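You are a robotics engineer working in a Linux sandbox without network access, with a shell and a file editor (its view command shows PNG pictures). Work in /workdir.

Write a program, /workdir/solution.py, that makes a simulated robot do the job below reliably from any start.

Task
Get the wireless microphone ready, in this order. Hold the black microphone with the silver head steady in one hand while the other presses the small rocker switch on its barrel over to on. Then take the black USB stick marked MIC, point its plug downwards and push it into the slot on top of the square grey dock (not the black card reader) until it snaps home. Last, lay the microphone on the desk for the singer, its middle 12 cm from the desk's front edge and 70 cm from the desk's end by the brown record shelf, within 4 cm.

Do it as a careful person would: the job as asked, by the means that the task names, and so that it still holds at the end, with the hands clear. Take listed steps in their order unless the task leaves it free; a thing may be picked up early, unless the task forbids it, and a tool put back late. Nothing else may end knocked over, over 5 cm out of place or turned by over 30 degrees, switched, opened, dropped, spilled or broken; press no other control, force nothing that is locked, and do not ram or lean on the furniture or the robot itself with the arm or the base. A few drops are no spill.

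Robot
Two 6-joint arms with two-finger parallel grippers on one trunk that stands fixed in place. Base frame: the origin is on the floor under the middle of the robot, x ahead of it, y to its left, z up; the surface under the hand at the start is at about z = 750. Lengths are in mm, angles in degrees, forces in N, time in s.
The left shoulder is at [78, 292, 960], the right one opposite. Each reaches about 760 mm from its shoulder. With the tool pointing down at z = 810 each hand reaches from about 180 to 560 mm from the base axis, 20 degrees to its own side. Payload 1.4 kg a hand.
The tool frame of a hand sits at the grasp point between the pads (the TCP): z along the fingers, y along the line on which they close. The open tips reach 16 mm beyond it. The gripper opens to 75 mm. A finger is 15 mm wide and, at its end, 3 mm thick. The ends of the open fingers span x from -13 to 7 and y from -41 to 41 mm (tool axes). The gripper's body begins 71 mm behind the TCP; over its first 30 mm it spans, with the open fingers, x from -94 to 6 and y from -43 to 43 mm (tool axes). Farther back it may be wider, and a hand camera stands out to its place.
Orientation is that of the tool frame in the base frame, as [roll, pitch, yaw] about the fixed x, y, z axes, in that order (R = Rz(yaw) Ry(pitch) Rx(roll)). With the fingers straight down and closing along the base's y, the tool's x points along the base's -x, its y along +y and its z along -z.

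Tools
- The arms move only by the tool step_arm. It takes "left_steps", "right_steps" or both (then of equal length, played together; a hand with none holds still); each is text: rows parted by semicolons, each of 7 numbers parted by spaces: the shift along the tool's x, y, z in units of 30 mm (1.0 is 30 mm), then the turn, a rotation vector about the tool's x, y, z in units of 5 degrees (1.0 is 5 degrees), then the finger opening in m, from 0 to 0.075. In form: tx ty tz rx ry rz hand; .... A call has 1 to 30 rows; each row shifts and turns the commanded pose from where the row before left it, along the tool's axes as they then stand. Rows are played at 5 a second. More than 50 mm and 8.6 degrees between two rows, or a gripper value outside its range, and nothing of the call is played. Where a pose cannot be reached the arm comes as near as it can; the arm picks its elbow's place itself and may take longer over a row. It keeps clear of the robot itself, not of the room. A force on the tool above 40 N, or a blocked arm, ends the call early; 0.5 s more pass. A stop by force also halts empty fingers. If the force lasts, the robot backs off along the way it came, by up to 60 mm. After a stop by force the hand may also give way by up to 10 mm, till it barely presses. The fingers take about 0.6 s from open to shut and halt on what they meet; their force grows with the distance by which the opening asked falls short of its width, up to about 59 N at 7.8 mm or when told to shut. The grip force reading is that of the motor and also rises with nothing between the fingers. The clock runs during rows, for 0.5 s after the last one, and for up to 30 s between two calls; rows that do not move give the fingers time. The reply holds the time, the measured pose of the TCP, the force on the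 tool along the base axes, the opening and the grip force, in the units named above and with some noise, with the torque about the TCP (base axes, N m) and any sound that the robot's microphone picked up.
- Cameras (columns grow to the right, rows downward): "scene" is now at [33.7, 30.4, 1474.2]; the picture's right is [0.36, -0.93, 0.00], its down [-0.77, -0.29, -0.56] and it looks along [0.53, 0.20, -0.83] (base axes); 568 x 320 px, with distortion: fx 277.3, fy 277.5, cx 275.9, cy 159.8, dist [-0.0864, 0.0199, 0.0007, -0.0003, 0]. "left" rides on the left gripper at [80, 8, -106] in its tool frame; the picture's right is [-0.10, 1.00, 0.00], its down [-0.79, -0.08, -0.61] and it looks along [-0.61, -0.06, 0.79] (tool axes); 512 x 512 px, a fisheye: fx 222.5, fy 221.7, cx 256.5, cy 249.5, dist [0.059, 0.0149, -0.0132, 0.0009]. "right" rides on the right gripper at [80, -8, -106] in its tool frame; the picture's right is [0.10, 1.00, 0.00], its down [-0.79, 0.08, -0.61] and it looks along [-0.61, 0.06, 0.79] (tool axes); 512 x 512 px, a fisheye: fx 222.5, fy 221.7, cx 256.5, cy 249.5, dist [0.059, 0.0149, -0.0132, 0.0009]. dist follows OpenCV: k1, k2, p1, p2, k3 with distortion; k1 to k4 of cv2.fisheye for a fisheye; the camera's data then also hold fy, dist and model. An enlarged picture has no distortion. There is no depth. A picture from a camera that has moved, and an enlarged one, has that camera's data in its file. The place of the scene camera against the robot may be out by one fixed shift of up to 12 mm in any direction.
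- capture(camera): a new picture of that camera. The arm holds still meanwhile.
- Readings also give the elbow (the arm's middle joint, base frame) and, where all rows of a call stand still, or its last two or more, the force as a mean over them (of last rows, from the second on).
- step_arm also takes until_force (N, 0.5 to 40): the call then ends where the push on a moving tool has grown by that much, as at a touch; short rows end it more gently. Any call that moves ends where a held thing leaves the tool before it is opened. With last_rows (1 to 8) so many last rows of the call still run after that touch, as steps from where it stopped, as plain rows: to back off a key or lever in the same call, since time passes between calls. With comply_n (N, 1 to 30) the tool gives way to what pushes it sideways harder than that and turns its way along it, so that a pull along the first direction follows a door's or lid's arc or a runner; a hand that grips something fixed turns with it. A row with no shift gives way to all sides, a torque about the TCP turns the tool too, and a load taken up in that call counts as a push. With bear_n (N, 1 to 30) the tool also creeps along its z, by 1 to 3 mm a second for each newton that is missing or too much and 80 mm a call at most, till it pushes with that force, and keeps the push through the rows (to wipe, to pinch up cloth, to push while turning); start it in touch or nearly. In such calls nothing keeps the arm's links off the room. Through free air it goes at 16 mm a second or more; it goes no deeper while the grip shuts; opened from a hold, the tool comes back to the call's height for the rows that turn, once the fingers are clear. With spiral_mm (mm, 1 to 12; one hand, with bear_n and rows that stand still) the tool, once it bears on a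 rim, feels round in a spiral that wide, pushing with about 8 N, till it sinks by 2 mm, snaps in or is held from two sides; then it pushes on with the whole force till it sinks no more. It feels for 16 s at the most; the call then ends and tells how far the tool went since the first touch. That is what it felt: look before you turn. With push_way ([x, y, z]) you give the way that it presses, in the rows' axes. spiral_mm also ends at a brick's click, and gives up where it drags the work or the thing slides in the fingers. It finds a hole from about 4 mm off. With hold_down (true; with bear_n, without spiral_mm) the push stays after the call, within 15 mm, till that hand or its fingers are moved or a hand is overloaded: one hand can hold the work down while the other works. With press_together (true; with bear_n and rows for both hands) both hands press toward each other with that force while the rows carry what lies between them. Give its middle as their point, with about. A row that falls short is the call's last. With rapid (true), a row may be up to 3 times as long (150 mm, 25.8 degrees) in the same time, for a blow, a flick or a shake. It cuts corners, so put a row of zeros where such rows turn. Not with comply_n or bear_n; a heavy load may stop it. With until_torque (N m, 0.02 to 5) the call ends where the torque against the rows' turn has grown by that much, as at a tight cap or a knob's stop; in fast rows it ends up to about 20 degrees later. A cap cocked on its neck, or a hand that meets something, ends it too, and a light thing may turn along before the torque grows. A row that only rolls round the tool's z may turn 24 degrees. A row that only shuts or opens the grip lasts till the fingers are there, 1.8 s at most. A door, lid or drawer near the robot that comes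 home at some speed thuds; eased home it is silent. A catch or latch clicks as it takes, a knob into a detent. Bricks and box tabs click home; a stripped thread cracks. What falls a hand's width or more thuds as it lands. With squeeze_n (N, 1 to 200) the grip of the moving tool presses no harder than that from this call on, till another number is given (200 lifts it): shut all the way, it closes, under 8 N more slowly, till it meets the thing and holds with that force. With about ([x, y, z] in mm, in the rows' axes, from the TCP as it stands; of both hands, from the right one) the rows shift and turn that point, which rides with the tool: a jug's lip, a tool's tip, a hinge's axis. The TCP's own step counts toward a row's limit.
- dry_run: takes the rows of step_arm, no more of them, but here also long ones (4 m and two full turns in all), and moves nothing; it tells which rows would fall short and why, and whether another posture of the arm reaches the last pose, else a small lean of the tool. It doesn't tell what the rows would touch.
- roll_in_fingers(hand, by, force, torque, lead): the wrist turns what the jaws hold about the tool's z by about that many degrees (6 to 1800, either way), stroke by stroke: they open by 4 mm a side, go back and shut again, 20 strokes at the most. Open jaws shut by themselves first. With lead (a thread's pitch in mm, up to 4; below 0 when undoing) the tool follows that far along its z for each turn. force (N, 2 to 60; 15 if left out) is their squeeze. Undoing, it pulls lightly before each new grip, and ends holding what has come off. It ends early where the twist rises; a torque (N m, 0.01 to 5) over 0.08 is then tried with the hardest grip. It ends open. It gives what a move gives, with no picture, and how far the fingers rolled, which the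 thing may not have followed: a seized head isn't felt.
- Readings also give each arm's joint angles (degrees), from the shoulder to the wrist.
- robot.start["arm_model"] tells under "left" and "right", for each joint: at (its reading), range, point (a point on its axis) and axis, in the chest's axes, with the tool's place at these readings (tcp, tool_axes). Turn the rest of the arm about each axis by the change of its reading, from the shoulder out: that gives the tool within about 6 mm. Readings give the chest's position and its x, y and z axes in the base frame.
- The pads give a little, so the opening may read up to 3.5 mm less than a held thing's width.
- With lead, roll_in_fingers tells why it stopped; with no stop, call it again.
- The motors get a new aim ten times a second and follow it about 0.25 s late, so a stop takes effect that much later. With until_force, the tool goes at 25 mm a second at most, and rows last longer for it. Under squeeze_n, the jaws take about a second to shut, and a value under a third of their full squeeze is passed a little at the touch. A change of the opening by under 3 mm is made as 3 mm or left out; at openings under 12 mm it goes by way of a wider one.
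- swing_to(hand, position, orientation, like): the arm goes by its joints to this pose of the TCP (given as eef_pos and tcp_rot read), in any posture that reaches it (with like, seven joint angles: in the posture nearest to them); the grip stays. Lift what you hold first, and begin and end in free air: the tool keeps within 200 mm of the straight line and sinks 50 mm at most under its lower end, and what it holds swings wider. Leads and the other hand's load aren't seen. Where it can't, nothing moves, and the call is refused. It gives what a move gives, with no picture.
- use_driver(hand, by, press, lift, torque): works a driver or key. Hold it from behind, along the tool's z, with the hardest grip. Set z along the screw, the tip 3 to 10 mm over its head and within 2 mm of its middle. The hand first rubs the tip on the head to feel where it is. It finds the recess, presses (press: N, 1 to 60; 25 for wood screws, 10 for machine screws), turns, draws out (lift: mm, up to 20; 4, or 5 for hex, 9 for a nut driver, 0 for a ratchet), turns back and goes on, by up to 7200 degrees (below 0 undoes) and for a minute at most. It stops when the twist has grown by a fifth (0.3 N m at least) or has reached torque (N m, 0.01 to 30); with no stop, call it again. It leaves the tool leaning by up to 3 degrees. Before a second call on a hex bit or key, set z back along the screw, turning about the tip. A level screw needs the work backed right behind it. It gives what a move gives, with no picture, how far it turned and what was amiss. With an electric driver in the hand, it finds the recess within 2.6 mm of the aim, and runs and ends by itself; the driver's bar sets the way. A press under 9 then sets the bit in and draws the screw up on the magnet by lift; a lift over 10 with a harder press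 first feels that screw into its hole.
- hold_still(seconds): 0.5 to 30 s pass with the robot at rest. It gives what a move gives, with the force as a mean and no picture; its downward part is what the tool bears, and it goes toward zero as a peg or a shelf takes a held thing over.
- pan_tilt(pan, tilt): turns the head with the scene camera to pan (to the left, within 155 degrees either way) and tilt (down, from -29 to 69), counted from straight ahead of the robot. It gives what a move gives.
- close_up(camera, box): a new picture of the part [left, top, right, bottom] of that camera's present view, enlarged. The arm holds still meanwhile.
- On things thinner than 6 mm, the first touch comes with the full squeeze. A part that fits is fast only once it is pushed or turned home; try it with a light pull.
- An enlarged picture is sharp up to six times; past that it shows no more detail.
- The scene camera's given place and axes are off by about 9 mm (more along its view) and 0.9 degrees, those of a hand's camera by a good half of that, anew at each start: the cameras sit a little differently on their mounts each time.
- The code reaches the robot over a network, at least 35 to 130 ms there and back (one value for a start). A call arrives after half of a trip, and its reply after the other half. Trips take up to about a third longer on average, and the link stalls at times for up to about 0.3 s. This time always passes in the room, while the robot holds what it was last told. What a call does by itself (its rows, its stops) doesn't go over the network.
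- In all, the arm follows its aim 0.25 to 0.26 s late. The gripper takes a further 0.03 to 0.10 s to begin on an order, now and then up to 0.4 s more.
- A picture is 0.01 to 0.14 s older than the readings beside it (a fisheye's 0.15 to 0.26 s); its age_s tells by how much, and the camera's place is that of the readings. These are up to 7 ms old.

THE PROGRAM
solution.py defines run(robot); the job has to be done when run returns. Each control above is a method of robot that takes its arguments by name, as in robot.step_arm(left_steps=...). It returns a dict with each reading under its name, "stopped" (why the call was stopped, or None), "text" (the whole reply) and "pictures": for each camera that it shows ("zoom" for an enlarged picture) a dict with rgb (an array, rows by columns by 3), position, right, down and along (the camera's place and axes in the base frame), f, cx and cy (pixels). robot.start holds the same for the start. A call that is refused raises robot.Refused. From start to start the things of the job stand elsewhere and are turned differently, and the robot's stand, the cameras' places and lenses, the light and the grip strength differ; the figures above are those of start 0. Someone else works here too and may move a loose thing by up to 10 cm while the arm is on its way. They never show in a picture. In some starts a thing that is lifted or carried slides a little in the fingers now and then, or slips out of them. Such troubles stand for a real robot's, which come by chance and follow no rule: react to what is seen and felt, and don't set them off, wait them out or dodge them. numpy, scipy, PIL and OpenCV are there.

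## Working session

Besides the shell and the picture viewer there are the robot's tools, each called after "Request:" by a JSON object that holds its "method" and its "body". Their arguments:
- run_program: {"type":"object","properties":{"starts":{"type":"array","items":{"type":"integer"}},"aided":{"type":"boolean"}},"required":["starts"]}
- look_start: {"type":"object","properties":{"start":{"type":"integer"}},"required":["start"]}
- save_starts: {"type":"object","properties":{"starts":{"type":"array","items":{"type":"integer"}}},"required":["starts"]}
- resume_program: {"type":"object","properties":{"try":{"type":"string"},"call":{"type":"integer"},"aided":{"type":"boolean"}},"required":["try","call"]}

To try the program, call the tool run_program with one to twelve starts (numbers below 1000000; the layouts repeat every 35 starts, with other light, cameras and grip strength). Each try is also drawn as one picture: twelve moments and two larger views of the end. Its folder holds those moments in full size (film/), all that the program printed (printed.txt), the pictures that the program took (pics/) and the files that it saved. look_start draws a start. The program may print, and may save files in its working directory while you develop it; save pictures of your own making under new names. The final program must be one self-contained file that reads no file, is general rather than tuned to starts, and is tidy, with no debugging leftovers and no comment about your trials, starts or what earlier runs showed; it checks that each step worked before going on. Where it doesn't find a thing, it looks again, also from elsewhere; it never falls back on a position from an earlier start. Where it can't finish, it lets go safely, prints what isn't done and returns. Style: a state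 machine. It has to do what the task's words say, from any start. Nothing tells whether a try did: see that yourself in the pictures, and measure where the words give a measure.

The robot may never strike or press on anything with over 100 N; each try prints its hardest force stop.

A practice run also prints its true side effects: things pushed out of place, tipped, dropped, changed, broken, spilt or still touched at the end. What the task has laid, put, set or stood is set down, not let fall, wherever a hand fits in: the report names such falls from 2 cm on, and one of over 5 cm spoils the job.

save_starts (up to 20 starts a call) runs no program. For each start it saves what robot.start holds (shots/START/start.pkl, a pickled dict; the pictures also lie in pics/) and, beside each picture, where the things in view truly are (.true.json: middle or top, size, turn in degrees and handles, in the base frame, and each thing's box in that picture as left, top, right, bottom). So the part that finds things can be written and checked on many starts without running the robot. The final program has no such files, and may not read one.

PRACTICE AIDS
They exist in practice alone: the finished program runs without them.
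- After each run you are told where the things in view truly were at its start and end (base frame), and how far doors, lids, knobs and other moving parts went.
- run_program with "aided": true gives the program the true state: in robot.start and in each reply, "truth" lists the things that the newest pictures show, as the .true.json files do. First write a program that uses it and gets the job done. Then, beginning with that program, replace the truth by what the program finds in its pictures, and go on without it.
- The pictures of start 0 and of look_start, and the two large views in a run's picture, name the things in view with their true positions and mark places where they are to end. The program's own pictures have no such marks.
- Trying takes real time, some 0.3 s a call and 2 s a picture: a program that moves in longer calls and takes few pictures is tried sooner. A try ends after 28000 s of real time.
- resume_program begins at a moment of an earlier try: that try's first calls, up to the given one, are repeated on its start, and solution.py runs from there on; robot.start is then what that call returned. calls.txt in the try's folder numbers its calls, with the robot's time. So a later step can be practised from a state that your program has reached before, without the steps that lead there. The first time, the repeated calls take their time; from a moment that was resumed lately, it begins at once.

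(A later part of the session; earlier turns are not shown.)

```bash
cd /workdir; cat src/p1*.py src/p2*.py
```

```text
from contextlib import suppress

import cv2
import numpy as np
from scipy.spatial.distance import cdist
from scipy.spatial.transform import Rotation

DESK = 750.0
AHEAD, LEFT, UP = np.eye(3)


# ---------------------------------------------------------------- geometry

def unit(v):
    return v / np.linalg.norm(v, axis=-1, keepdims=True)


def heading(degrees):
    return np.array([np.cos(np.radians(degrees)), np.sin(np.radians(degrees)), 0.0])


def bearing(v):
    return np.degrees(np.arctan2(v[1], v[0]))


def turn(vector):
    return Rotation.from_rotvec(vector, degrees=True).as_matrix()


class Pose:
    """A rigid transform: place p (mm) and axes R (columns)."""

    def __init__(self, p=(0, 0, 0), R=np.eye(3)):
        self.p, self.R = np.array(p, float), np.array(R, float)

    def __matmul__(self, other):
        if isinstance(other, Pose):
            return Pose(self.p + self.R @ other.p, self.R @ other.R)
        return np.asarray(other, float) @ self.R.T + self.p

    def inv(self):
        return Pose(-self.R.T @ self.p, self.R.T)

    def moved(self, shift, by=None):
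        """Shifted, and turned about its own origin (base axes; mm, degrees)."""
        return Pose(self.p + shift, self.R if by is None else turn(by) @ self.R)

    def way_to(self, other):
        """The shift and turn that lead to the other pose."""
        return other.p - self.p, Rotation.from_matrix(other.R @ self.R.T).as_rotvec(degrees=True)

    def gap_to(self, other):
        return tuple(np.linalg.norm(part) for part in self.way_to(other))

    def line_to(self, other, mm=30.0, degrees=6.0):
        """Even steps that end at the other pose."""
        shift, by = self.way_to(other)
        count = int(max(np.linalg.norm(shift) / mm, np.linalg.norm(by) / degrees)) + 1
        return [self.moved(shift * k / count, by * k / count) for k in range(1, count + 1)]


def flat(place, yaw):
    return Pose(place, turn(yaw * UP))


def leaning(way, side, lean, point, place):
    """A tool that points along way, leant toward side (its camera's side), with one of its points at a place."""
    c, s = np.cos(np.radians(lean)), np.sin(np.radians(lean))
    x, z = side * c + way * s, way * c - side * s
    R = np.column_stack([x, np.cross(z, x), z])
    return Pose(place - R @ point, R)


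# ---------------------------------------------------------------- the arms' build

SHOULDERS = {"left": np.array([60.0, 300.0, 960.0]), "right": np.array([60.0, -300.0, 960.0])}
JOINT_LOW, JOINT_HIGH = np.array([-148, -88, 12, -88, -88, -118]), np.array([173, 118, 175, 88, 88, 118])
UPPER_ARM, FOREARM, FOREARM_BEND, WRIST_LINK = 264.0, np.hypot(245, 60), np.arctan2(60, 245), 74.1
STIFFNESS = np.array([80, 80, 80, 10, 10, 10]) * 1000 * np.radians(1) ** 2  # N mm for each square degree
FRICTION = np.array([0.12, 0.75, 0.25, 0.2, 0.2, 0.3])  # degrees that a joint trails before it moves
WRIST = np.array([-44.0, 0.0, -166.3])
LENS = np.array([80.0, 0.0, -106.0])
TIP, FINGER_END, HEEL = np.array([[5.8, 0.0, 16.0], [1.3, 0.0, 16.0], [-5.5, 0.0, 16.0]])


def joints_for(side, tool):
    """Joint angles for a tool pose, or None out of reach."""
    x, z, wrist = tool.R[:, 0], tool.R[:, 2], tool @ WRIST - SHOULDERS[side]
    out = heading(bearing(wrist))
    across = np.array([-out[1], out[0], 0.0])
    pitch = np.arctan2(z[2], z @ out)
    far, high = wrist @ out - 20 - WRIST_LINK * np.cos(pitch), wrist[2] - WRIST_LINK * np.sin(pitch)
    span = np.hypot(far, high)
    if not 60 < span < UPPER_ARM + FOREARM:
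        return None
    upper = np.arctan2(high, far) + np.arccos((UPPER_ARM ** 2 + span ** 2 - FOREARM ** 2) / (2 * UPPER_ARM * span))
    elbow = np.arccos((span ** 2 - UPPER_ARM ** 2 - FOREARM ** 2) / (2 * UPPER_ARM * FOREARM)) + FOREARM_BEND
    bend = (upper - elbow - pitch + np.pi) % (2 * np.pi) - np.pi
    roll = np.arctan2(x @ across, tool.R[:, 1] @ across)
    return np.degrees([np.arctan2(out[1], out[0]), np.pi / 2 - upper, elbow, bend, np.arcsin(z @ across), roll])


def tool_at(side, joints):
    """The tool pose for joint angles."""
    swing, lift, elbow, bend, yaw, roll = joints
    pose = flat(SHOULDERS[side], swing) @ Pose(20 * AHEAD, turn(lift * LEFT))
    pose = pose @ Pose(UPPER_ARM * UP, turn(elbow * LEFT)) @ Pose((-60, 0, 245), turn(bend * LEFT))
    return pose @ Pose(WRIST_LINK * UP, turn(-yaw * AHEAD) @ turn(roll * UP)) @ Pose(-WRIST)


def levers(side, joints, point):
    """How far a point of the tool goes for a degree of each joint."""
    place = tool_at(side, joints) @ point
    return np.array([(tool_at(side, joints + nudge) @ point - place) / 0.01 for nudge in 0.01 * np.eye(6)])


def slack(side, *tools):
    """How many degrees the nearest joint stays from its end in these poses, with 3 mm of spare reach as one degree."""
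    least = 90.0
    for tool in tools:
        joints = joints_for(side, tool)
        if joints is None:
            return -90.0
        spare = (UPPER_ARM + FOREARM) * (1 - np.cos((np.radians(joints[2]) - FOREARM_BEND) / 2))
        least = min(least, (joints - JOINT_LOW).min(), (JOINT_HIGH - joints).min(), spare / 3)
    return least


class Balls:
    """A body as a set of spheres, for clearances."""

    def __init__(self, centres=np.zeros((0, 3)), radii=np.zeros(0)):
        self.centres, self.radii = centres, radii

    @staticmethod
    def along(*chains):
        """From chains (first ball, last ball, count), each ball as x, y, z, radius."""
        rows = np.vstack([np.linspace(first, last, count) for first, last, count in chains])
        return Balls(rows[:, :3], rows[:, 3])

    def at(self, pose):
        return Balls(pose @ self.centres, self.radii)

    def __add__(self, other):
        return Balls(np.vstack([self.centres, other.centres]), np.append(self.radii, other.radii))

    def gap(self, other):
        return (cdist(self.centres, other.centres) - self.radii[:, None] - other.radii).min(initial=999.0)

    def height(self):
        return (self.centres[:, 2] - self.radii).min() - DESK


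CHEST = Balls.along(*[((x, -350, 845, 50), (x, 350, 845, 50), 24) for x in (70, 130)],
                    *[((60, y, 900, 75), (60, y, 980, 75), 3) for y in (-300, 300)])  # the plate and the arms' feet on it


def hand_body(opening):
    """The gripper with its camera and wrist, without the last 25 mm of the fingers."""
    chains = [((-44, 0, -105, 42), (-44, 0, -150, 34), 3), ((-44, 0, -180, 52), (-44, 0, -200, 52), 2),
              ((-10, 0, -115, 7), (70, 0, -115, 7), 8), ((88, -8, -116, 18), (88, 8, -116, 18), 2)]
    for sign in (-1, 1):
        near, far = sign * (opening / 2 + 4), sign * (opening / 2 + 13)
        chains += [((-4, near, -10, 5), (-7, far, -66, 14), 6), ((-26, near, -10, 5), (-68, far, -64, 13), 7),
                   ((-7, far, -70, 14), (-82, far, -70, 14), 6), ((-7, sign * 31, -80, 14), (-82, sign * 31, -80, 14), 6)]
    return Balls.along(*chains)


# ---------------------------------------------------------------- fitting shapes to pictures

# How a part stands out from its surround, as (layer of the view, sense).
DARK, LIGHT, EITHER, BLACK, BY_BLACK = (0, 1), (0, -1), (0, 0), (1, 1), (1, 0)


class View:
    """A picture with its camera, whose given place is corrected by a pose."""

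    def __init__(self, picture, correction=Pose()):
        self.rgb = picture["rgb"]
        self.eye = correction @ picture["position"]
        self.axes = np.array([picture["right"], picture["down"], picture["along"]], float) @ correction.R.T
        self.focal = np.array([picture["f"], picture.get("fy", picture["f"])])
        self.centre = np.array([picture["cx"], picture["cy"]])
        self.model, self.dist = picture.get("model"), picture.get("dist")
        self.grey = self.rgb.astype(np.float32).mean(axis=2)
        self.level = cv2.GaussianBlur(np.sqrt(self.grey + 4), (0, 0), 0.8)
        self.layers = self.level, self.unshadowed()

    def unshadowed(self):
        """A layer in which only black things are dark: shadows keep the desk's warm hue."""
        hue = cv2.GaussianBlur(np.log((self.rgb[..., 0] + np.float32(3)) / (self.rgb[..., 2] + np.float32(3))), (0, 0), 1.5)
        dim, lit = np.percentile(self.level, [30, 85])
        unclipped = self.rgb.max(axis=2) <= max(245, np.percentile(self.rgb.max(axis=2), 20))
        desk = np.median(hue[unclipped & (self.level >= np.percentile(self.level[unclipped], 85))])
        span = np.clip(desk - np.percentile(hue[self.level <= dim], 15), 0.06, 0.3)
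        warm = 0.5 + 3 * (hue - desk + min(span / 2, span - 0.085)) / max(span, 0.12)
        warm = cv2.erode(warm, cv2.getStructuringElement(cv2.MORPH_ELLIPSE, (5, 5)))
        return 1.5 * cv2.GaussianBlur(np.clip(np.maximum(warm, 3 * self.level / lit - 1.9), 0, 1), (0, 0), 0.6)

    def boost(self, point):
        """Makes the faint steps on a dark thing at that place count."""
        self.layers = [8 * np.log(cv2.GaussianBlur(self.grey, (0, 0), 0.1 * self.pixels_per_mm(point)) + 4)]

    def project(self, points):
        q = (np.asarray(points, float) - self.eye) @ self.axes.T
        r = np.maximum(np.hypot(q[..., 0], q[..., 1]), 1e-9)
        if self.model == "fisheye":
            t = np.arctan2(r, q[..., 2])
            bent = t * np.polyval([*self.dist[::-1], 1], t * t)
        else:
            bent = r / np.maximum(q[..., 2], 1e-3)
            if self.model:
                bent = bent * np.polyval([self.dist[1], self.dist[0], 1], bent * bent)
        return q[..., :2] * (bent / r)[..., None] * self.focal + self.centre

    def ray(self, uv):
        """The line of sight through a pixel of an enlarged picture."""
        return unit(np.append((uv - self.centre) / self.focal, 1.0) @ self.axes)

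    def at_height(self, point, height):
        """Where the line of sight through a point meets that height."""
        return self.eye + (point - self.eye) * (height - self.eye[2]) / (point[2] - self.eye[2])

    def sample(self, image, uv):
        uv = np.asarray(uv, np.float32)
        flat = uv.reshape(-1, uv.shape[-2], 2)
        out = cv2.remap(image, flat[..., 0], flat[..., 1], cv2.INTER_LINEAR, borderMode=cv2.BORDER_REPLICATE)
        return out.reshape(uv.shape[:-1] + image.shape[2:])

    def shows(self, uv, margin=2):
        size = np.array(self.grey.shape[::-1])
        return np.all((uv >= margin) & (uv <= size - 1 - margin), axis=-1)

    def pixels_per_mm(self, point):
        return self.focal[0] / max((point - self.eye) @ self.axes[2], 30.0)


def rounded_box(low, high, radius=0.0):
    """Points whose hull is a box with rounded edges."""
    low, high = np.array(low, float), np.array(high, float)
    a, b = np.meshgrid(np.radians(np.linspace(0, 90, 5)), np.radians(np.linspace(0, 90, 5)))
    octant = np.stack([np.cos(a) * np.cos(b), np.sin(a) * np.cos(b), np.sin(b)], -1).reshape(-1, 3)
    signs = np.array([[x, y, z] for x in (-1, 1) for y in (-1, 1) for z in (-1, 1)])
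    reach = (high - low) / 2 - radius + radius * octant
    return np.unique(((low + high) / 2 + signs[:, None] * reach).reshape(-1, 3), axis=0)


def inside(uv, polygon, margin=0.0):
    """Which pixels lie in a convex polygon that has been widened by the margin."""
    side = unit(np.roll(polygon, -1, 0) - polygon)
    gap = uv[:, None] - polygon
    return np.all(gap[..., 0] * side[:, 1] - gap[..., 1] * side[:, 0] < margin, axis=1)


def hull(view, points):
    uv = view.project(points)
    order = cv2.convexHull(uv.astype(np.float32), returnPoints=False)[:, 0]
    return order, uv[order]


def trace(points, uv, spacing):
    """Even samples along a closed line, with their outward normals in the picture."""
    points, uv = np.vstack([points, points[:1]]), np.vstack([uv, uv[:1]])
    step = np.diff(uv, axis=0)
    length = np.hypot(*step.T) + 1e-9
    run = np.concatenate([[0], np.cumsum(length)])
    at = np.arange(spacing / 2, run[-1], spacing)
    k = np.searchsorted(run, at) - 1
    part = ((at - run[k]) / length[k])[:, None]
    sense = np.sign(np.sum(uv[:-1, 0] * uv[1:, 1] - uv[1:, 0] * uv[:-1, 1]))
    normal = sense * step[k, ::-1] * [1, -1] / length[k, None]
    return points[k] * (1 - part) + points[k + 1] * part, normal


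class Shape:
    """Convex solids and printed marks, each with its tone. A solid hides the outlines of those after it and of those with
    its own tone; one without a tone hides all."""

    def __init__(self, solids, marks=()):
        self.solids, self.marks = solids, marks

    def edges(self, view, pose, spacing, covers=()):
        hulls = [hull(view, pose @ points) for points, _ in self.solids]
        found = []
        for i, ((points, tone), (order, uv)) in enumerate(zip(self.solids, hulls)):
            if tone is None:
                continue
            X, normal = trace(points[order], uv, spacing)
            at = view.project(pose @ X)
            free = np.ones(len(X), bool)
            for j, (_, other) in enumerate(hulls):
                if j < i or j > i and self.solids[j][1] in (None, tone):
                    free &= ~inside(at, other, 1.0)
            found.append((X[free], normal[free], np.tile(tone, (free.sum(), 1))))
        for line, outward, tone in self.marks:
            X, normal = trace(line, view.project(pose @ line), spacing)
            free = np.sum(unit(pose.inv() @ view.eye - X) * outward(X), axis=1) > 0.15
            found.append((X[free], normal[free], np.tile(tone, (free.sum(), 1))))
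        X, normal, tone = (np.concatenate(column) for column in zip(*found))
        at = view.project(pose @ X)
        free = np.ones(len(X), bool)
        for cover in covers:
            free &= ~inside(at, hull(view, cover)[1], 4.0)
        return X[free], normal[free], tone[free]


def rises(view, uv, normal, tone, steps, span):
    """How much the picture changes in the expected sense over a span of steps along the samples' normals."""
    across, layer, sense = uv[:, None] + steps[:, None] * normal[:, None], tone[:, :1], tone[:, 1:]
    profile = np.choose(layer, [view.sample(image, across) for image in view.layers])
    change = profile[:, span:] - profile[:, :-span]
    return np.where(sense, change * sense, np.abs(change))


def nearest_edges(view, uv, normal, tone, reach):
    """For each sample: how far along its normal the best edge lies, and how strong that is."""
    s = np.arange(-reach - 1.5, reach + 1.6, 0.5)
    slope = rises(view, uv, normal, tone, s, 4) / 2
    s, left, mid, right = s[3:-3], slope[:, :-2], slope[:, 1:-1], slope[:, 2:]
    merit = np.sqrt(np.maximum(mid, 0)) * np.exp(-0.5 * (s / reach) ** 2) * ((mid >= left) & (mid > right))
    rows, k = np.arange(len(uv)), merit.argmax(axis=1)
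    left, mid, right = left[rows, k], mid[rows, k], right[rows, k]
    fine = 0.25 * (left - right) / np.minimum(left - 2 * mid + right, -1e-6)
    return s[k] + np.clip(fine, -0.5, 0.5), np.where(merit[rows, k] > 0, mid, 0)


def refine(view, shape, pose, guess, spread, covers=(), reaches=(2, 1.4, 1, 0.7, 0.5)):
    """Fits the shape's edges to the picture. spread: how far the guess may be off along and about its axes."""
    prior = np.kron(np.eye(2), guess.R.T) / np.array(spread, float)[:, None]
    for reach in np.maximum(2, np.array(reaches) * view.pixels_per_mm(pose.p)):
        X, normal, tone = shape.edges(view, pose, 4.0, covers)
        uv = view.project(pose @ X)
        X, uv, normal, tone = (column[view.shows(uv)] for column in (X, uv, normal, tone))
        if len(X) < 12:
            return pose, 0.0
        gap, strength = nearest_edges(view, uv, normal, tone, reach)
        slope = np.column_stack([
            np.sum((view.project(pose.moved(d[:3], d[3:]) @ X) - uv) * normal, axis=1) / 0.01
            for d in 0.01 * np.eye(6)])
        trust = np.clip(strength / 0.4, 0, 1)
        off, step = np.concatenate(guess.way_to(pose)), np.zeros(6)
        for width in (reach, reach / 2, reach / 3, reach / 4):
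            weight = trust / (1 + ((gap - slope @ step) / width) ** 2) ** 2 / max(4.0, reach ** 2)
            system = slope.T @ (slope * weight[:, None]) + prior.T @ prior
            step = np.linalg.solve(system, slope.T @ (gap * weight) - prior.T @ prior @ off)
        pose = pose.moved(step[:3], step[3:])
    change = rises(view, view.project(pose @ X), normal, tone, np.array([-reach, reach]), 1)
    return pose, float(np.mean(np.tanh(change / 0.6)))


def search(view, shape, guesses, radius, covers=(), keep=3, grain=1.2):
    """Slides each guess over the picture by up to radius (mm); gives the poses whose edges agree best."""
    density = view.pixels_per_mm(np.mean([guess.p for guess in guesses], axis=0))
    scale = min(1.0, 1 / (grain * density))
    r = int(radius * density * scale) + 1
    fields = []
    for image in view.layers:
        small = cv2.GaussianBlur(cv2.resize(image, None, fx=scale, fy=scale, interpolation=cv2.INTER_AREA), (0, 0), 1)
        slopes = np.gradient(small)
        fields.append([np.pad(slope / (np.hypot(*slopes) + 0.25), 2 * r) for slope in slopes])
    found = []
    for guess in guesses:
        X, normal, tone = shape.edges(view, guess, 2.5 / scale, covers)
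        corners = np.rint((view.project(guess @ X) + 0.5) * scale - 0.5).astype(int) + r
        total = np.zeros((2 * r + 1, 2 * r + 1), np.float32)
        for (u, v), (nu, nv), (layer, sense) in zip(corners, normal.astype(np.float32), tone.tolist()):
            down, right = fields[layer]
            if 0 <= u < right.shape[1] - 2 * r and 0 <= v < right.shape[0] - 2 * r:
                window = np.s_[v:v + 2 * r + 1, u:u + 2 * r + 1]
                agree = nu * right[window] + nv * down[window]
                total += agree * sense if sense else np.abs(agree)
        v, u = np.unravel_index(total.argmax(), total.shape)
        sight = view.ray(view.project(guess.p) + (np.array([u, v]) - r) / scale)
        place = view.eye + sight * np.linalg.norm(guess.p - view.eye)
        found.append((total.max() / max(len(X), 1), Pose(place, guess.R)))
    return [pose for _, pose in sorted(found, key=lambda item: -item[0])[:keep]]


def locate(view, shape, guess, spread, radius, covers=(), tries=14):
    """The pose near the guess that fits the picture best, and the share of its edges that were found. Each band of
    distances from the camera gets its own try."""
    dice = np.random.default_rng(0)
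    best, score = guess, -1.0
    for share in (1.0, 0.4, 0.15):
        centre, reach = best, radius * share
        for band in np.linspace(-reach, reach, tries * max(2, int(reach / 6))).reshape(-1, tries):
            turns = dice.uniform(-1.7, 1.7, (tries, 3)) * spread[3:] * share @ guess.R.T
            guesses = [centre.moved(depth * unit(centre.p - view.eye), by) for depth, by in zip(band, turns)]
            start, = search(view, shape, guesses, reach + 2, covers, keep=1, grain=max(0.7, reach / 40))
            pose, fit = refine(view, shape, start, guess, spread, covers)
            if fit > score:
                best, score = pose, fit
    return best, score


def recognise(view, shape, guesses, spread, radius):
    """The same from many guesses at a thing on the desk, whose height is known."""
    starts = search(view, shape, guesses, radius)
    fits = [locate(view, shape, Pose(view.at_height(start.p, guesses[0].p[2]), start.R), spread, radius / 3, tries=6)
            for start in starts]
    return max(fits, key=lambda fit: fit[1])
```

```bash
cd /workdir; cat src/p3*.py
```

```text
# ---------------------------------------------------------------- the things

def lathe(*profile):
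    """Points of a round body about the x axis, from (x, radius) pairs."""
    return np.array([(x, *r * heading(a)[:2]) for x, r in profile for a in range(0, 360, 10)])


def printed(corners, height, tone):
    return np.array([(x, y, height) for x, y in corners]), lambda points: UP, tone


def oblong(left, right, low, high):
    return [(left, low), (right, low), (right, high), (left, high)]


def arc(x, half_x, half_y, first, last):
    return [(x + half_x * heading(a)[0], half_y * heading(a)[1]) for a in np.linspace(first, last, 17)]


# The microphone: x runs to its head, z to its switch.
MIC = Shape([(lathe((-97.5, 12.5), (-96.8, 14), (-95, 14.6), (5, 16.6)), BLACK), (lathe((4, 16.6), (44, 20.7)), BLACK),
             (lathe((44, 22.4), (48.5, 25.6), (81, 25.6), (98, 16), (101.5, 8)), None)],
            [(lathe((44, 21)), lambda points: unit(points * [0, 1, 1]), BY_BLACK)] * 2)
MIC_BODY = Balls.along(((-84, 0, 0, 16), (40, 0, 0, 21), 10), ((62, 0, 0, 26), (74, 0, 0, 26), 2))
SWITCH = np.array([-21.5, 0.0, 19.0])
PRESS_POINT = np.array([-15.0, -1.0, 22.0])
MIC_WEIGHT, MIC_BALANCE = 2.1, 15 * AHEAD


def rocker(angle):
    """The switch as it stands out of the barrel, with its I and O."""

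    def on_top(corners):
        return Pose((-21.5, 0, 15.8), turn(angle * LEFT)) @ [(x, y, 5.2) for x, y in corners]

    foot = [(x, y, 16.2) for x, y in oblong(-29.3, -13.7, -4.1, 4.1)]
    marks = (oblong(2.4, 5.4, -0.28, 0.28), LIGHT), (arc(-4, 1.5, 1.5, 0, 339), LIGHT), (arc(-4, 0.8, 0.8, 0, 339), DARK)
    return Shape([(np.vstack([on_top(oblong(-7.7, 7.7, -3.8, 3.8)), foot]), EITHER)],
                 [(on_top(line), lambda points: UP, tone) for line, tone in marks] * 2)


SWITCH_OFF, SWITCH_ON = rocker(-10), rocker(10)

# The stick: x runs to its plug, z out of its label.
LETTER_M = [(5.5, 4.6), (3.7, 4.6), (3.7, -3.1), (1.7, 4.6), (0.2, 4.6), (-1.9, -3.1), (-1.9, 4.6), (-3.6, 4.6),
            (-3.6, -4.6), (-0.9, -4.6), (0.9, 2.1), (2.8, -4.6), (5.5, -4.6)]
LETTER_C = arc(-13, -4.75, 4.85, 32, 328) + arc(-13, -2.6, 3.05, 328, 32)
STICK_CASE, STICK_PLUG = rounded_box([-27, -9.5, -4.5], [15, 9.5, 4.5], 1.5), rounded_box([14, -6, -2.25], [27, 6, 2.25])
STICK = Shape([(STICK_CASE, DARK), (STICK_PLUG, EITHER)],
              [printed(letter, 4.6, LIGHT) for letter in (LETTER_M, oblong(-7.25, -5.35, -4.6, 4.6), LETTER_C)])
STICK_CLOSE = Shape([(STICK_CASE, EITHER), (STICK_PLUG, EITHER)], STICK.marks)
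STICK_BODY = Balls.along(((-20, 0, 0, 10), (20, 0, 0, 10), 5))

# The dock: its origin is the slot, y runs to its back, away from the words "label to back".
SLOT = [printed(oblong(-6.4, 6.4, -2.6, 2.6), 0, DARK)]
WORDS = [printed(oblong(left, right, -23.1, -19.5), 0, LIGHT) for left, right in ((-19.4, -5.3), (-2.7, 2.8), (5.3, 19.2))]
DOCK = Shape([(rounded_box([-35, -35, -27.5], [35, 35, 0], 5.7), EITHER)], SLOT * 4 + WORDS * 2)
SEAMS = [(flat((0, 0, 0), yaw) @ [(35, y, z) for y, z in oblong(-29, 29, -19.8, -18.4)], lambda points, yaw=yaw: heading(yaw), DARK)
         for yaw in (0, 90, 180, 270)]
DOCK_CLOSE = Shape(DOCK.solids, SLOT * 4 + WORDS + SEAMS)
DOCK_BODY = Balls.along(*[((-23, y, -13, 14), (23, y, -13, 14), 4) for y in (-23, -8, 8, 23)])


def mic_lying(place, yaw, roll=0.0):
    return flat((place[0], place[1], DESK + 21.5), yaw) @ Pose(R=turn(-4 * LEFT) @ turn(roll * AHEAD))


def stick_lying(place, yaw, roll=0):
    return flat((place[0], place[1], DESK + (9.5 if roll % 180 else 4.5)), yaw) @ Pose(R=turn(roll * AHEAD))


def roll_of(pose):
    return np.degrees(np.arctan2(pose.R[2, 1], pose.R[2, 2]))


def patch(view, pose, left, right, low, high, height):
    """The colours on an oblong of a thing."""
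    x, y = np.meshgrid(np.linspace(left, right, 24), np.linspace(low, high, 8))
    points = np.stack([x, y, np.full_like(x, height)], axis=-1)
    return view.sample(view.rgb, view.project(pose @ points)).reshape(-1, 3).astype(float)


def find_switch(view, mic, state, covers, span):
    """The microphone, slid and rolled (by up to span) to where its switch is seen; and how well that fits."""
    guesses = [mic @ Pose(R=turn(roll * AHEAD)) for roll in range(-span, span + 1, 8)]
    guesses = [guess for guess in guesses if guess.R[:, 2] @ unit(view.eye - guess @ SWITCH) > 0.25
               and view.shows(view.project(guess @ SWITCH), 50)]
    fits = [refine(view, state, start, guess, (4, 1, 1, 4, 0.3, 0.3), covers, reaches=(0.7, 0.5, 0.3))
            for guess in guesses for start in search(view, state, [guess], 4, covers, grain=0.2)]
    return max(fits, key=lambda fit: fit[1], default=(mic, 0.0))


def find_mic(view, place):
    """Only a black barrel with a lighter head counts."""
    guesses = [mic_lying(view.at_height(place, DESK + 21.5), yaw) for yaw in range(0, 360, 8)]
    mic, score = recognise(view, MIC, guesses, (20, 20, 20, 0.1, 1.5, 4), 70)
    mic = Pose(view.at_height(mic.p, DESK + 21.5), mic.R)
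    barrel, head = (np.percentile(patch(view, mic, *span, -8, 8, 0), share) for span, share in (((-90, 30), 80), ((58, 88), 50)))
    return mic, score if barrel < min(0.8 * head, 0.45 * np.percentile(view.grey, 70)) else 0.0


def find_stick(view, place):
    """Only a black stick counts. It shows the right label, or that faces away and its outline fits all the better."""
    best, score = None, 0.0
    for roll in (0, 180, 90, -90):
        guesses = [stick_lying(place, yaw, roll) for yaw in range(0, 360, 10)]
        stick, fit = recognise(view, STICK, guesses, (20, 20, 15, 1, 1, 5), 18) if abs(roll) != 90 else \
            recognise(view, STICK, guesses, (20, 15, 20, 1, 5, 1), 18)
        fit -= 0.12 if roll else 0
        top = patch(view, flat(stick.p, bearing(stick.R[:, 0])), -24, 12, -3, 3, guesses[0].p[2] - DESK).max(axis=1)
        lettered = np.ptp(np.percentile(top, [15, 85])) > 0.2 * np.median(view.grey)
        if np.percentile(top, 15) < 0.42 * np.median(view.grey) and lettered == (roll == 0) and fit > score:
            best, score = stick_lying(view.at_height(stick.p, guesses[0].p[2]), bearing(stick.R[:, 0]), roll), fit
        if score > 0.75:
            break
    return best, score


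def find_dock(view, place):
    """Only a box with words beside its slot counts, and not a black one."""
    tilts = [np.zeros(3)] + [18 * heading(way) for way in range(0, 360, 60)]
    guesses = [flat(view.at_height(place, DESK + 18) + 11 * UP, yaw).moved(0, by) for yaw in range(0, 360, 10) for by in tilts]
    starts = search(view, DOCK, guesses, 45, keep=3, grain=1.0)
    fits = [locate(view, DOCK, Pose(view.at_height(start.p, DESK + 32), start.R), (1.5, 1.5, 8, 10, 10, 4), 3, tries=20)
            for start in starts]
    dock, score = max(fits, key=lambda fit: fit[1])
    black = np.median(patch(view, dock, -20, 20, 6, 26, 0)) < 0.25 * np.percentile(view.grey, 70)
    height = DESK + 27.5 * dock.R[2, 2] + 33 * np.abs(dock.R[2, :2]).sum()
    return Pose(view.at_height(dock.p, height), dock.R), 0.0 if black else score


# ---------------------------------------------------------------- the desk, from the head's camera

def disc(mm, cell):
    return cv2.getStructuringElement(cv2.MORPH_ELLIPSE, (int(mm / cell) | 1,) * 2)


class Desk:
    """The desk's top as seen from above: its corner by the shelf, and what is dark on it."""

    CELL = 3.0

    def __init__(self, view, corner=None):
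        x, y = np.meshgrid(np.arange(100, 1300, self.CELL), np.arange(-700, 800, self.CELL), indexing="ij")
        self.grid = np.stack([x, y, np.full_like(x, DESK)], axis=-1)
        uv = view.project(self.grid)
        shown = view.shows(uv)
        self.corner = corner or self.find_corner(np.log(view.sample(view.grey, uv) + 25), shown)
        light = view.sample(view.rgb, uv).max(axis=2).astype(np.float32)
        bare = cv2.blur(cv2.morphologyEx(light, cv2.MORPH_CLOSE, np.ones((41, 41))), (9, 9))
        self.on_top = shown & (self.margin(self.grid) > 4)
        self.darkness = np.clip(1 - light / np.maximum(bare, 1), 0, 1) * self.on_top
        self.black = (light < 0.33 * np.percentile(light[self.on_top], 70)) & self.on_top

    def find_corner(self, level, shown):
        """The corner's frame: x runs along the front edge away from the shelf's end, y into the desk."""
        slope = np.stack(np.gradient(cv2.GaussianBlur(level, (0, 0), 1.2)), axis=-1)
        strong = shown & (np.hypot(slope[..., 0], slope[..., 1]) > 0.02)
        places, slope = self.grid[strong][:, :2], slope[strong]

        def brightest_step(angles, chosen):
            lines = []
            for angle in angles:
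                normal = heading(angle)[:2]
                rise = slope[chosen] @ normal
                rise = np.clip(rise, 0, 0.2) * (rise > 0.95 * np.hypot(*slope[chosen].T))
                votes = np.convolve(np.bincount((places[chosen] @ normal + 2000).astype(int), rise, 4000), np.hanning(11), "same")
                lines.append((votes.max(), angle, votes.argmax() - 1999.5))
            return max(lines)[1:]

        inward, front = brightest_step(np.arange(-80, 10, 0.5), np.hypot(*places.T) < 1000)
        depth = places @ heading(inward)[:2] - front
        along, end = brightest_step(np.arange(-3, 3.1, 0.5) + inward - 90, (depth > 10) & (depth < 350))
        corner = np.linalg.solve([heading(inward)[:2], heading(along)[:2]], [front, end])
        return flat((*corner, DESK), inward - 90)

    def margin(self, points):
        """How far points lie inside the front edge and the end."""
        return (self.corner.inv() @ points)[..., :2].min(axis=-1)

    def spots(self, length, width, count, last, grey=False):
        """The places within reach that look most like a black or grey oblong of that size. The pose in which it was
        last seen, if there is one, and the places near that come first."""
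        near = np.s_[40:250, 60:410]
        grid, darkness = self.grid[near], self.darkness[near]
        likeness = np.exp(-((darkness - 0.6) / 0.2) ** 2) if grey else np.minimum(darkness, 0.6)
        u, v = np.mgrid[-40:41, -40:41] * self.CELL
        merit = np.zeros_like(likeness)
        for c, s, _ in map(heading, range(0, 180, 12)):
            beyond = np.maximum(np.abs(u * c + v * s) - length / 2, np.abs(v * c - u * s) - width / 2)
            body, ring = beyond < 0, (beyond > 4) & (beyond < 10 + width / 3)
            merit = np.maximum(merit, cv2.filter2D(likeness, -1, np.float32(body / body.sum() - ring / ring.sum())))
        merit *= self.on_top[near]
        if last:
            yield last.p
            merit *= np.exp(-np.linalg.norm(grid - last.p, axis=-1) / 400)
        for _ in range(count):
            place = grid.reshape(-1, 3)[merit.argmax()]
            yield place
            merit[np.linalg.norm(grid - place, axis=-1) < length * 0.6] = 0

    def clutter(self, known):
        """Black things other than the known ones, as balls; wide ones count as taller."""
        found = Balls()
        for width, radius, stride in ((24, 13, 4), (130, 38, 10)):
            core = cv2.erode(cv2.morphologyEx(self.black.astype(np.uint8), cv2.MORPH_OPEN, disc(width, self.CELL)),
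                             disc(1.5 * radius, self.CELL))
            centres = self.grid[::stride, ::stride][core[::stride, ::stride] > 0] + radius * UP
            centres = centres[(cdist(centres, known.centres) - known.radii).min(axis=1) > 16]
            found += Balls(centres, np.full(len(centres), radius))
        return found
```

```bash
cd /workdir; cat src/p4*.py
```

```text
# ---------------------------------------------------------------- moving and looking

class Setback(Exception):
    """A step did not work out."""


class Thing:
    """Something of the job. Its place is where it lies, or where it lay before a hand took it."""

    def __init__(self, name, shape, body=None, place=None):
        self.name, self.shape, self.body, self.place = name, shape, body, place
        self.holder = None

    @property
    def landmarks(self):
        """The points that a picture of it should take in: those of its fitted parts that no fingers hide."""
        points = np.vstack([points for points, tone in self.shape.solids if tone])
        return np.maximum(points, -45) if self.holder else points

    @property
    def pose(self):
        return self.holder.pose @ self.holder.hold if self.holder else self.place

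    def balls(self):
        return self.body.at(self.pose) if self.pose else Balls()

    def outline(self, doubt):
        """The shape to fit. Once its place is nearly known, edges count whatever is behind them."""
        if self.shape is DOCK and doubt < 30:
            return DOCK_CLOSE
        return STICK_CLOSE if self.shape is STICK and doubt < 8 else self.shape


class Link:
    """The robot, with its newest readings."""

    def __init__(self, robot):
        self.robot, self.readings, self.sounds = robot, robot.start, ""

    def call(self, control, **arguments):
        try:
            reply = getattr(self.robot, control)(**arguments)
        except self.robot.Refused as refusal:
            raise Setback(f"{control} was refused: {refusal}") from refusal
        if "left_eef_pos" in reply:
            self.readings = reply
        self.sounds += " ".join(line for line in reply["text"].splitlines() if line.startswith("heard"))
        return reply

    def play(self, moves, **options):
        """Leads each of these arms through its aims, all at the same time."""
        rows = {arm: arm.rows(aims) for arm, aims in moves.items()}
        count = max(map(len, rows.values()))
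        rows = {arm.side + "_steps": own + arm.rows([arm.aim] * (count - len(own))) for arm, own in rows.items()}
        for first in range(0, count, 30):
            reply = self.call("step_arm", **{key: ";".join(own[first:first + 30]) for key, own in rows.items()}, **options)
            if reply["stopped"] or "as far as the arm can" in reply["text"]:
                for arm in moves:
                    arm.aim = arm.reading
                raise Setback(f"a move fell short: {reply['stopped'] or 'out of reach'}")

    def enlarge(self, camera, whole, points, margin):
        """An enlarged picture of points, with a margin (mm); whole is that camera's full view."""
        uv = whole.project((points[:, None] + margin * np.vstack([np.eye(3), -np.eye(3)])).reshape(-1, 3))
        size = np.array(whole.grey.shape[::-1])
        half = np.clip(np.ptp(uv, axis=0) / 2, size / 12, size / 4)
        middle = np.clip((uv.min(axis=0) + uv.max(axis=0)) / 2, half, size - half)
        while whole.model == "fisheye" and np.hypot(*(np.abs(middle - whole.centre) + half)) > 0.48 * size[0]:
            middle += 0.05 * (whole.centre - middle)  # the lens's rim cannot be enlarged
        box = [int(edge) for edge in (*(middle - half), *(middle + half))]
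        return self.call("close_up", camera=camera, box=box)["pictures"]["zoom"]


FINGER_POINT = np.array([(x, y, z) for z, ends, thickness in ((16, (5.8, -5.5), 2.6), (-9.9, (6.2, -27.3), 6.8))
                         for x in ends for y in (0.1, thickness)])
FINGER_ROOT = np.vstack([FINGER_POINT[4:] + 0.7 * UP, [(x, y, -68) for x in (8, -88) for y in (0, 30)]])
FINGER = np.vstack([FINGER_POINT, FINGER_ROOT])


def pair(corners, opening):
    """A part of a finger, on both fingers."""
    return [(corners + [0, opening / 2, 0]) * [1, sign, 1] for sign in (-1, 1)]


class Arm:
    """One arm. Its readings are off by a shift and a turn, which each sight of a known thing measures anew."""

    def __init__(self, link, side):
        self.link, self.side = link, side
        self.view = View(link.readings["pictures"][side], self.reading.inv())
        self.shift, self.turn = np.zeros(3), np.zeros(3)
        self.lens_shift = None
        self.aim, self.asked_opening = self.reading, 75.0
        self.way, self.lead = np.zeros(6), np.zeros(6)
        self.thing = self.hold = self.grip = None

    @property
    def reading(self):
        angles = Rotation.from_euler("xyz", self.link.readings[self.side + "_tcp_rot"], degrees=True)
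        return Pose(self.link.readings[self.side + "_eef_pos"], angles.as_matrix())

    @property
    def pose(self):
        return self.reading.moved(self.shift, self.turn)

    @property
    def opening(self):
        return self.link.readings[self.side + "_opening"]

    def joints(self, pose=None):
        """The joint angles as they read now, or as they will read in a pose."""
        joints = joints_for(self.side, self.reading if pose is None else pose.moved(-self.shift, -self.turn))
        if joints is None:
            raise Setback(f"the {self.side} arm cannot reach that far")
        return joints

    def pose_at(self, joints):
        return tool_at(self.side, joints).moved(self.shift, self.turn)

    def balls(self):
        return hand_body(self.opening).at(self.pose)

    def take(self, thing):
        """The pads have centred the thing and squared it to them. The grip stays as taken, the hold as last seen."""
        hold = self.pose.inv() @ thing.pose
        axis, kept = (hold.R[:, 0], AHEAD + UP) if thing.shape is MIC else (hold.R[:, np.abs(hold.R[1]).argmax()], LEFT)
        self.hold = self.grip = hold.moved(-hold.p * LEFT, np.degrees(np.cross(axis, unit(axis * kept))))
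        self.thing, thing.holder = thing, self

    def release(self, opening):
        if self.thing and self.thing.holder is self:
            self.thing.holder = None
        self.thing = None
        self.fingers(opening)

    def forget_bearings(self):
        self.shift, self.turn = np.zeros(3), np.zeros(3)

    def rows(self, aims):
        """The rows that lead through these aims."""
        rows = []
        for goal in aims:
            for aim in self.aim.line_to(goal, 48, 8.3):
                shift, by = self.aim.way_to(aim)
                numbers = (*(shift @ self.aim.R / 30), *(by @ self.aim.R / 5), self.asked_opening / 1000)
                rows.append(" ".join(f"{number:.5f}" for number in numbers))
                self.aim = aim
        return rows

    def send(self, aims, **options):
        self.link.play({self: aims}, **options)

    def push(self, point, force):
        """By how much the soft joints' aims must lead to press with a force at a point of the tool."""
        return levers(self.side, self.joints(), point) @ force / STIFFNESS

    def burden(self, joints):
        """The same to carry the microphone."""
        loaded = self.thing and self.thing.shape is MIC
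        return levers(self.side, joints, self.hold @ MIC_BALANCE) @ UP * MIC_WEIGHT / STIFFNESS if loaded else np.zeros(6)

    def follow(self, route, pushes=None):
        """Goes through joint angles, one set a row. Each joint's aim leads by its friction, by what it has lacked and by
        its share of the load and of a push."""
        aims, last = [], self.joints()
        for joints, push in zip(route, pushes or [0] * len(route)):
            moving = np.abs(joints - last) > FRICTION / 4
            self.way, last = np.where(moving, np.sign(joints - last), self.way), np.where(moving, joints, last)
            aim = joints + FRICTION * self.way + self.lead + self.burden(joints) + push
            aims.append(tool_at(self.side, np.clip(aim, JOINT_LOW - 8 * np.eye(6)[2], JOINT_HIGH)))
        self.send(aims + aims[-1:] * (1 if pushes else 2))

    def learn(self, joints):
        """Adds to the lead of the joints that have stopped short of these angles."""
        miss = joints - self.joints()
        most = np.array([0.2, 0.8, 0.8, 2.4, 2.4, 1.2])
        self.lead = np.clip(self.lead + 0.7 * np.clip(miss, -2, 2) * (miss * self.way > 0), -most, most)

    def move(self, goal, step=15.0, within=4.0, tries=4):
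        """In a straight line, with corrections till the fingertips are that near their place."""
        for attempt in range(tries):
            if attempt:
                self.learn(self.joints(goal))
            self.follow([self.joints(pose) for pose in self.pose.line_to(goal, step)])
            miss = np.linalg.norm(self.pose @ TIP - goal @ TIP)
            if miss < within:
                break
        if miss > 35:
            raise Setback(f"the {self.side} hand does not get where it is sent")

    def relax(self):
        """Puts each joint's aim in the middle of its friction."""
        self.way[:] = 0
        self.follow([self.joints()])

    def nudge(self, point, shift):
        """Moves a point of the tool a little with the light joints. The aim is only shifted, as turns come in coarse
        steps; the shoulder's share of that is lost in its friction."""
        joints, light = self.joints(), [0, 2, 3]
        change, arms = np.zeros(6), levers(self.side, joints, point)[light]
        change[light] = np.linalg.solve(arms @ arms.T + 0.3 * np.eye(3), arms @ shift)  # damped: elbow and wrist can line up
        change /= max(1, np.abs(change).max() / 2)
        way = np.where(np.abs(change) > FRICTION / 8, np.sign(change), self.way)
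        change += 0.8 * FRICTION * (way - self.way)
        change[1], self.way = -change[2] - change[3], way
        self.send([self.aim.moved(change @ levers(self.side, joints, WRIST))] * 2)

    def trim(self, point, place, within, tries=8):
        """Brings a point of the tool the last millimetres to its place."""
        for _ in range(tries):
            miss = place - self.pose @ point
            if np.linalg.norm(miss * [1, 1, 0.4]) < within:
                break
            self.nudge(point, 0.8 * miss)

    def touch_down(self, goal):
        """Comes to a pose at the desk by way of a light touch, which tells the true height."""
        self.follow([self.joints(goal.moved(height * UP)) for height in range(12, -12, -3)])
        self.relax()
        height = (self.pose @ [TIP, HEEL])[:, 2].min() - DESK
        if height > 22:
            raise Setback(f"the {self.side} hand has met something above the desk")
        say("touch", round(height, 1))
        self.shift[2] -= height
        self.trim(TIP, goal @ TIP, 1.2, tries=4)

    def travel(self, goal, obstacles):
        """By the joints, in an arch as high as the obstacles ask. An empty hand wants the more room the farther it is
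        from the ends of its way; a held thing stays low."""
        first, last = self.joints(), self.joints(goal)
        self.lead = np.zeros(6)
        body = hand_body(self.opening) + Balls(TIP[None], np.array([8.0]))
        if self.thing:
            body += self.thing.body.at(self.hold)

        def room(pose):
            return min(body.at(pose).gap(obstacles), body.at(pose).height())

        def spare(pose):
            wanted = [tight - 3 + (0 if self.thing else np.linalg.norm(pose.p - end) / 6) for end, tight in ends]
            return room(pose) - min(40, *wanted)

        routes, ends = [], [(pose.p, room(pose)) for pose in (self.pose, goal)]
        count = 4 + int(max(np.abs(last - first).max() / 6, self.pose.gap_to(goal)[0] / (16 if self.thing else 30)))
        for arch in (0, 3, 6, 10, 15, 22):
            route = [first + (last - first) * s - np.eye(6)[1] * arch * min(1, 4 * s, 4 - 4 * s)
                     for s in np.linspace(0, 1, count + 1)[1:]]
            routes.append((min(spare(self.pose_at(joints)) for joints in route), -arch, route))
            if routes[-1][0] >= 0:
                break
        lacking, _, route = max(routes)
        say("travel", self.side, _, round(lacking), [round(tight) for _, tight in ends])
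        if lacking < -45:
            raise Setback(f"the {self.side} hand has no free way")
        self.follow(route)
        if self.pose.gap_to(goal)[0] > 6:
            self.move(goal)

    def fingers(self, opening, **options):
        self.asked_opening = opening
        self.send([self.aim] * 5, **options)

    def look(self, points, margin):
        """An enlarged picture of the points, from the hand as it is believed to stand."""
        picture = self.link.enlarge(self.side, self.view, self.pose.inv() @ points, margin)
        return View(picture, self.pose @ Pose(np.zeros(3) if self.lens_shift is None else self.lens_shift) @ self.reading.inv())

    def covers(self):
        """What the fingers and the thing in them hide."""
        held = [self.thing.pose @ points for points, _ in self.thing.shape.solids] if self.thing else []
        return [self.pose @ points for points in pair(FINGER, self.opening)] + held

    def fingertips(self):
        """The fingers' points, as a thing to look at."""
        parts = (FINGER_POINT, DARK), (FINGER_ROOT, None)
        shape = Shape([(points, tone) for part, tone in parts for points in pair(part, self.opening)])
        return Thing(self.side + " fingers", shape, place=self.pose)

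    def camera_error(self):
        """How well the open fingers are seen, and how far the camera then sits from its given place."""
        seen, score = self.behold(self.fingertips(), 12, 0.4)
        return score, TIP - self.pose.inv() @ (seen @ TIP)

    def adopt(self, seen, believed):
        """Puts the difference between a thing as seen and as believed down to the arm's readings."""
        self.shift, self.turn = self.reading.way_to(believed @ seen.inv() @ self.pose)

    def behold(self, thing, doubt, twist, covers=(), faint=False):
        """Where a thing is seen that is within doubt (mm) and about twist (degrees) of where it is believed to be; and
        how well it fits."""
        self.link.call("hold_still", seconds=0.5)
        shape, holder = thing.outline(doubt), thing.holder
        if holder and holder is not self:
            fingers = [(holder.hold.inv() @ points, None) for points in pair(FINGER, holder.opening)]
            shape = Shape(shape.solids + fingers, shape.marks)
        view = self.look(thing.pose @ thing.landmarks, 12 + doubt)
        if faint:
            view.boost(thing.pose.p)
        axes = np.array([0.05 if thing.shape is MIC else 1, 1, 1])
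        seen, score = locate(view, shape, thing.pose, (*[doubt / 3] * 3, *(twist * axes)), doubt, covers)
        if score < 0.65 and doubt < 30:
            wider = 2 * twist + (0 if thing.holder else 2)
            farther, fit = locate(view, shape, thing.pose, (*[doubt / 3 + 4] * 3, *(wider * axes)), doubt + 12, covers)
            seen, score = (farther, fit) if fit > max(score + 0.15, 0.6) else (seen, score)
        return seen, score

    def observe(self, thing, doubt, twist, covers=()):
        seen, score = self.behold(thing, doubt, twist, covers)
        if score < (0.55 if doubt > 30 else 0.35):
            raise Setback(f"the {self.side} hand does not see the {thing.name} where it should be")
        return seen

    def sight(self, thing, doubt, twist):
        """Takes the arm's bearings from a thing."""
        self.adopt(self.observe(thing, doubt, twist, self.covers()), thing.pose)

    def guide(self, other, doubt):
        """Gives the other arm its bearings against the stick in this hand: each camera looks at the other hand's part.
        A look tells places across its line of sight best, and turns about it. False if neither look has found anything."""
        aside = (self.pose.inv() @ (other.pose @ LENS))[1]
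        hiding = [(self.hold.inv() @ finger, None) for finger in pair(FINGER, self.opening) if np.sign(finger[0, 1]) * aside > 40]
        stick = Thing("stick", Shape(STICK_CLOSE.solids + hiding), place=self.thing.pose)
        known = np.zeros((2, 3, 3))
        for viewer, least in ((other, 0.84), (self, 0.7)):
            if viewer is other:
                seen, fit = other.behold(stick, doubt, 2 + doubt / 15, other.covers(), faint=True)
            else:
                fingers, fit = self.behold(other.fingertips(), doubt, 2 + doubt / 10, self.covers())
                seen = other.pose @ fingers.inv() @ stick.pose
            if fit > least and (not known.any() or stick.pose.gap_to(seen)[0] < doubt + 3):
                line = unit(stick.pose.p - viewer.pose @ LENS)
                told = np.array([np.eye(3) - 0.9 * np.outer(line, line), np.outer(line, line) + 0.15 * np.eye(3)])
                known += told
                change = np.linalg.solve(known, told @ np.array(stick.pose.way_to(seen))[..., None])[..., 0]
                other.adopt(stick.pose.moved(*change), stick.pose)
                doubt = min(doubt, 16)
        say("guide", other.shift, other.turn)
        return known.any()

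    def gauge_hold(self, doubt):
        """Finds how the thing sits in the fingers, between which it can slide and pivot."""
        twist = 0.4 + 0.7 * doubt * np.abs(self.hold.R[1])
        self.hold = self.pose.inv() @ self.observe(self.thing, doubt, twist, self.covers()[:2])
```

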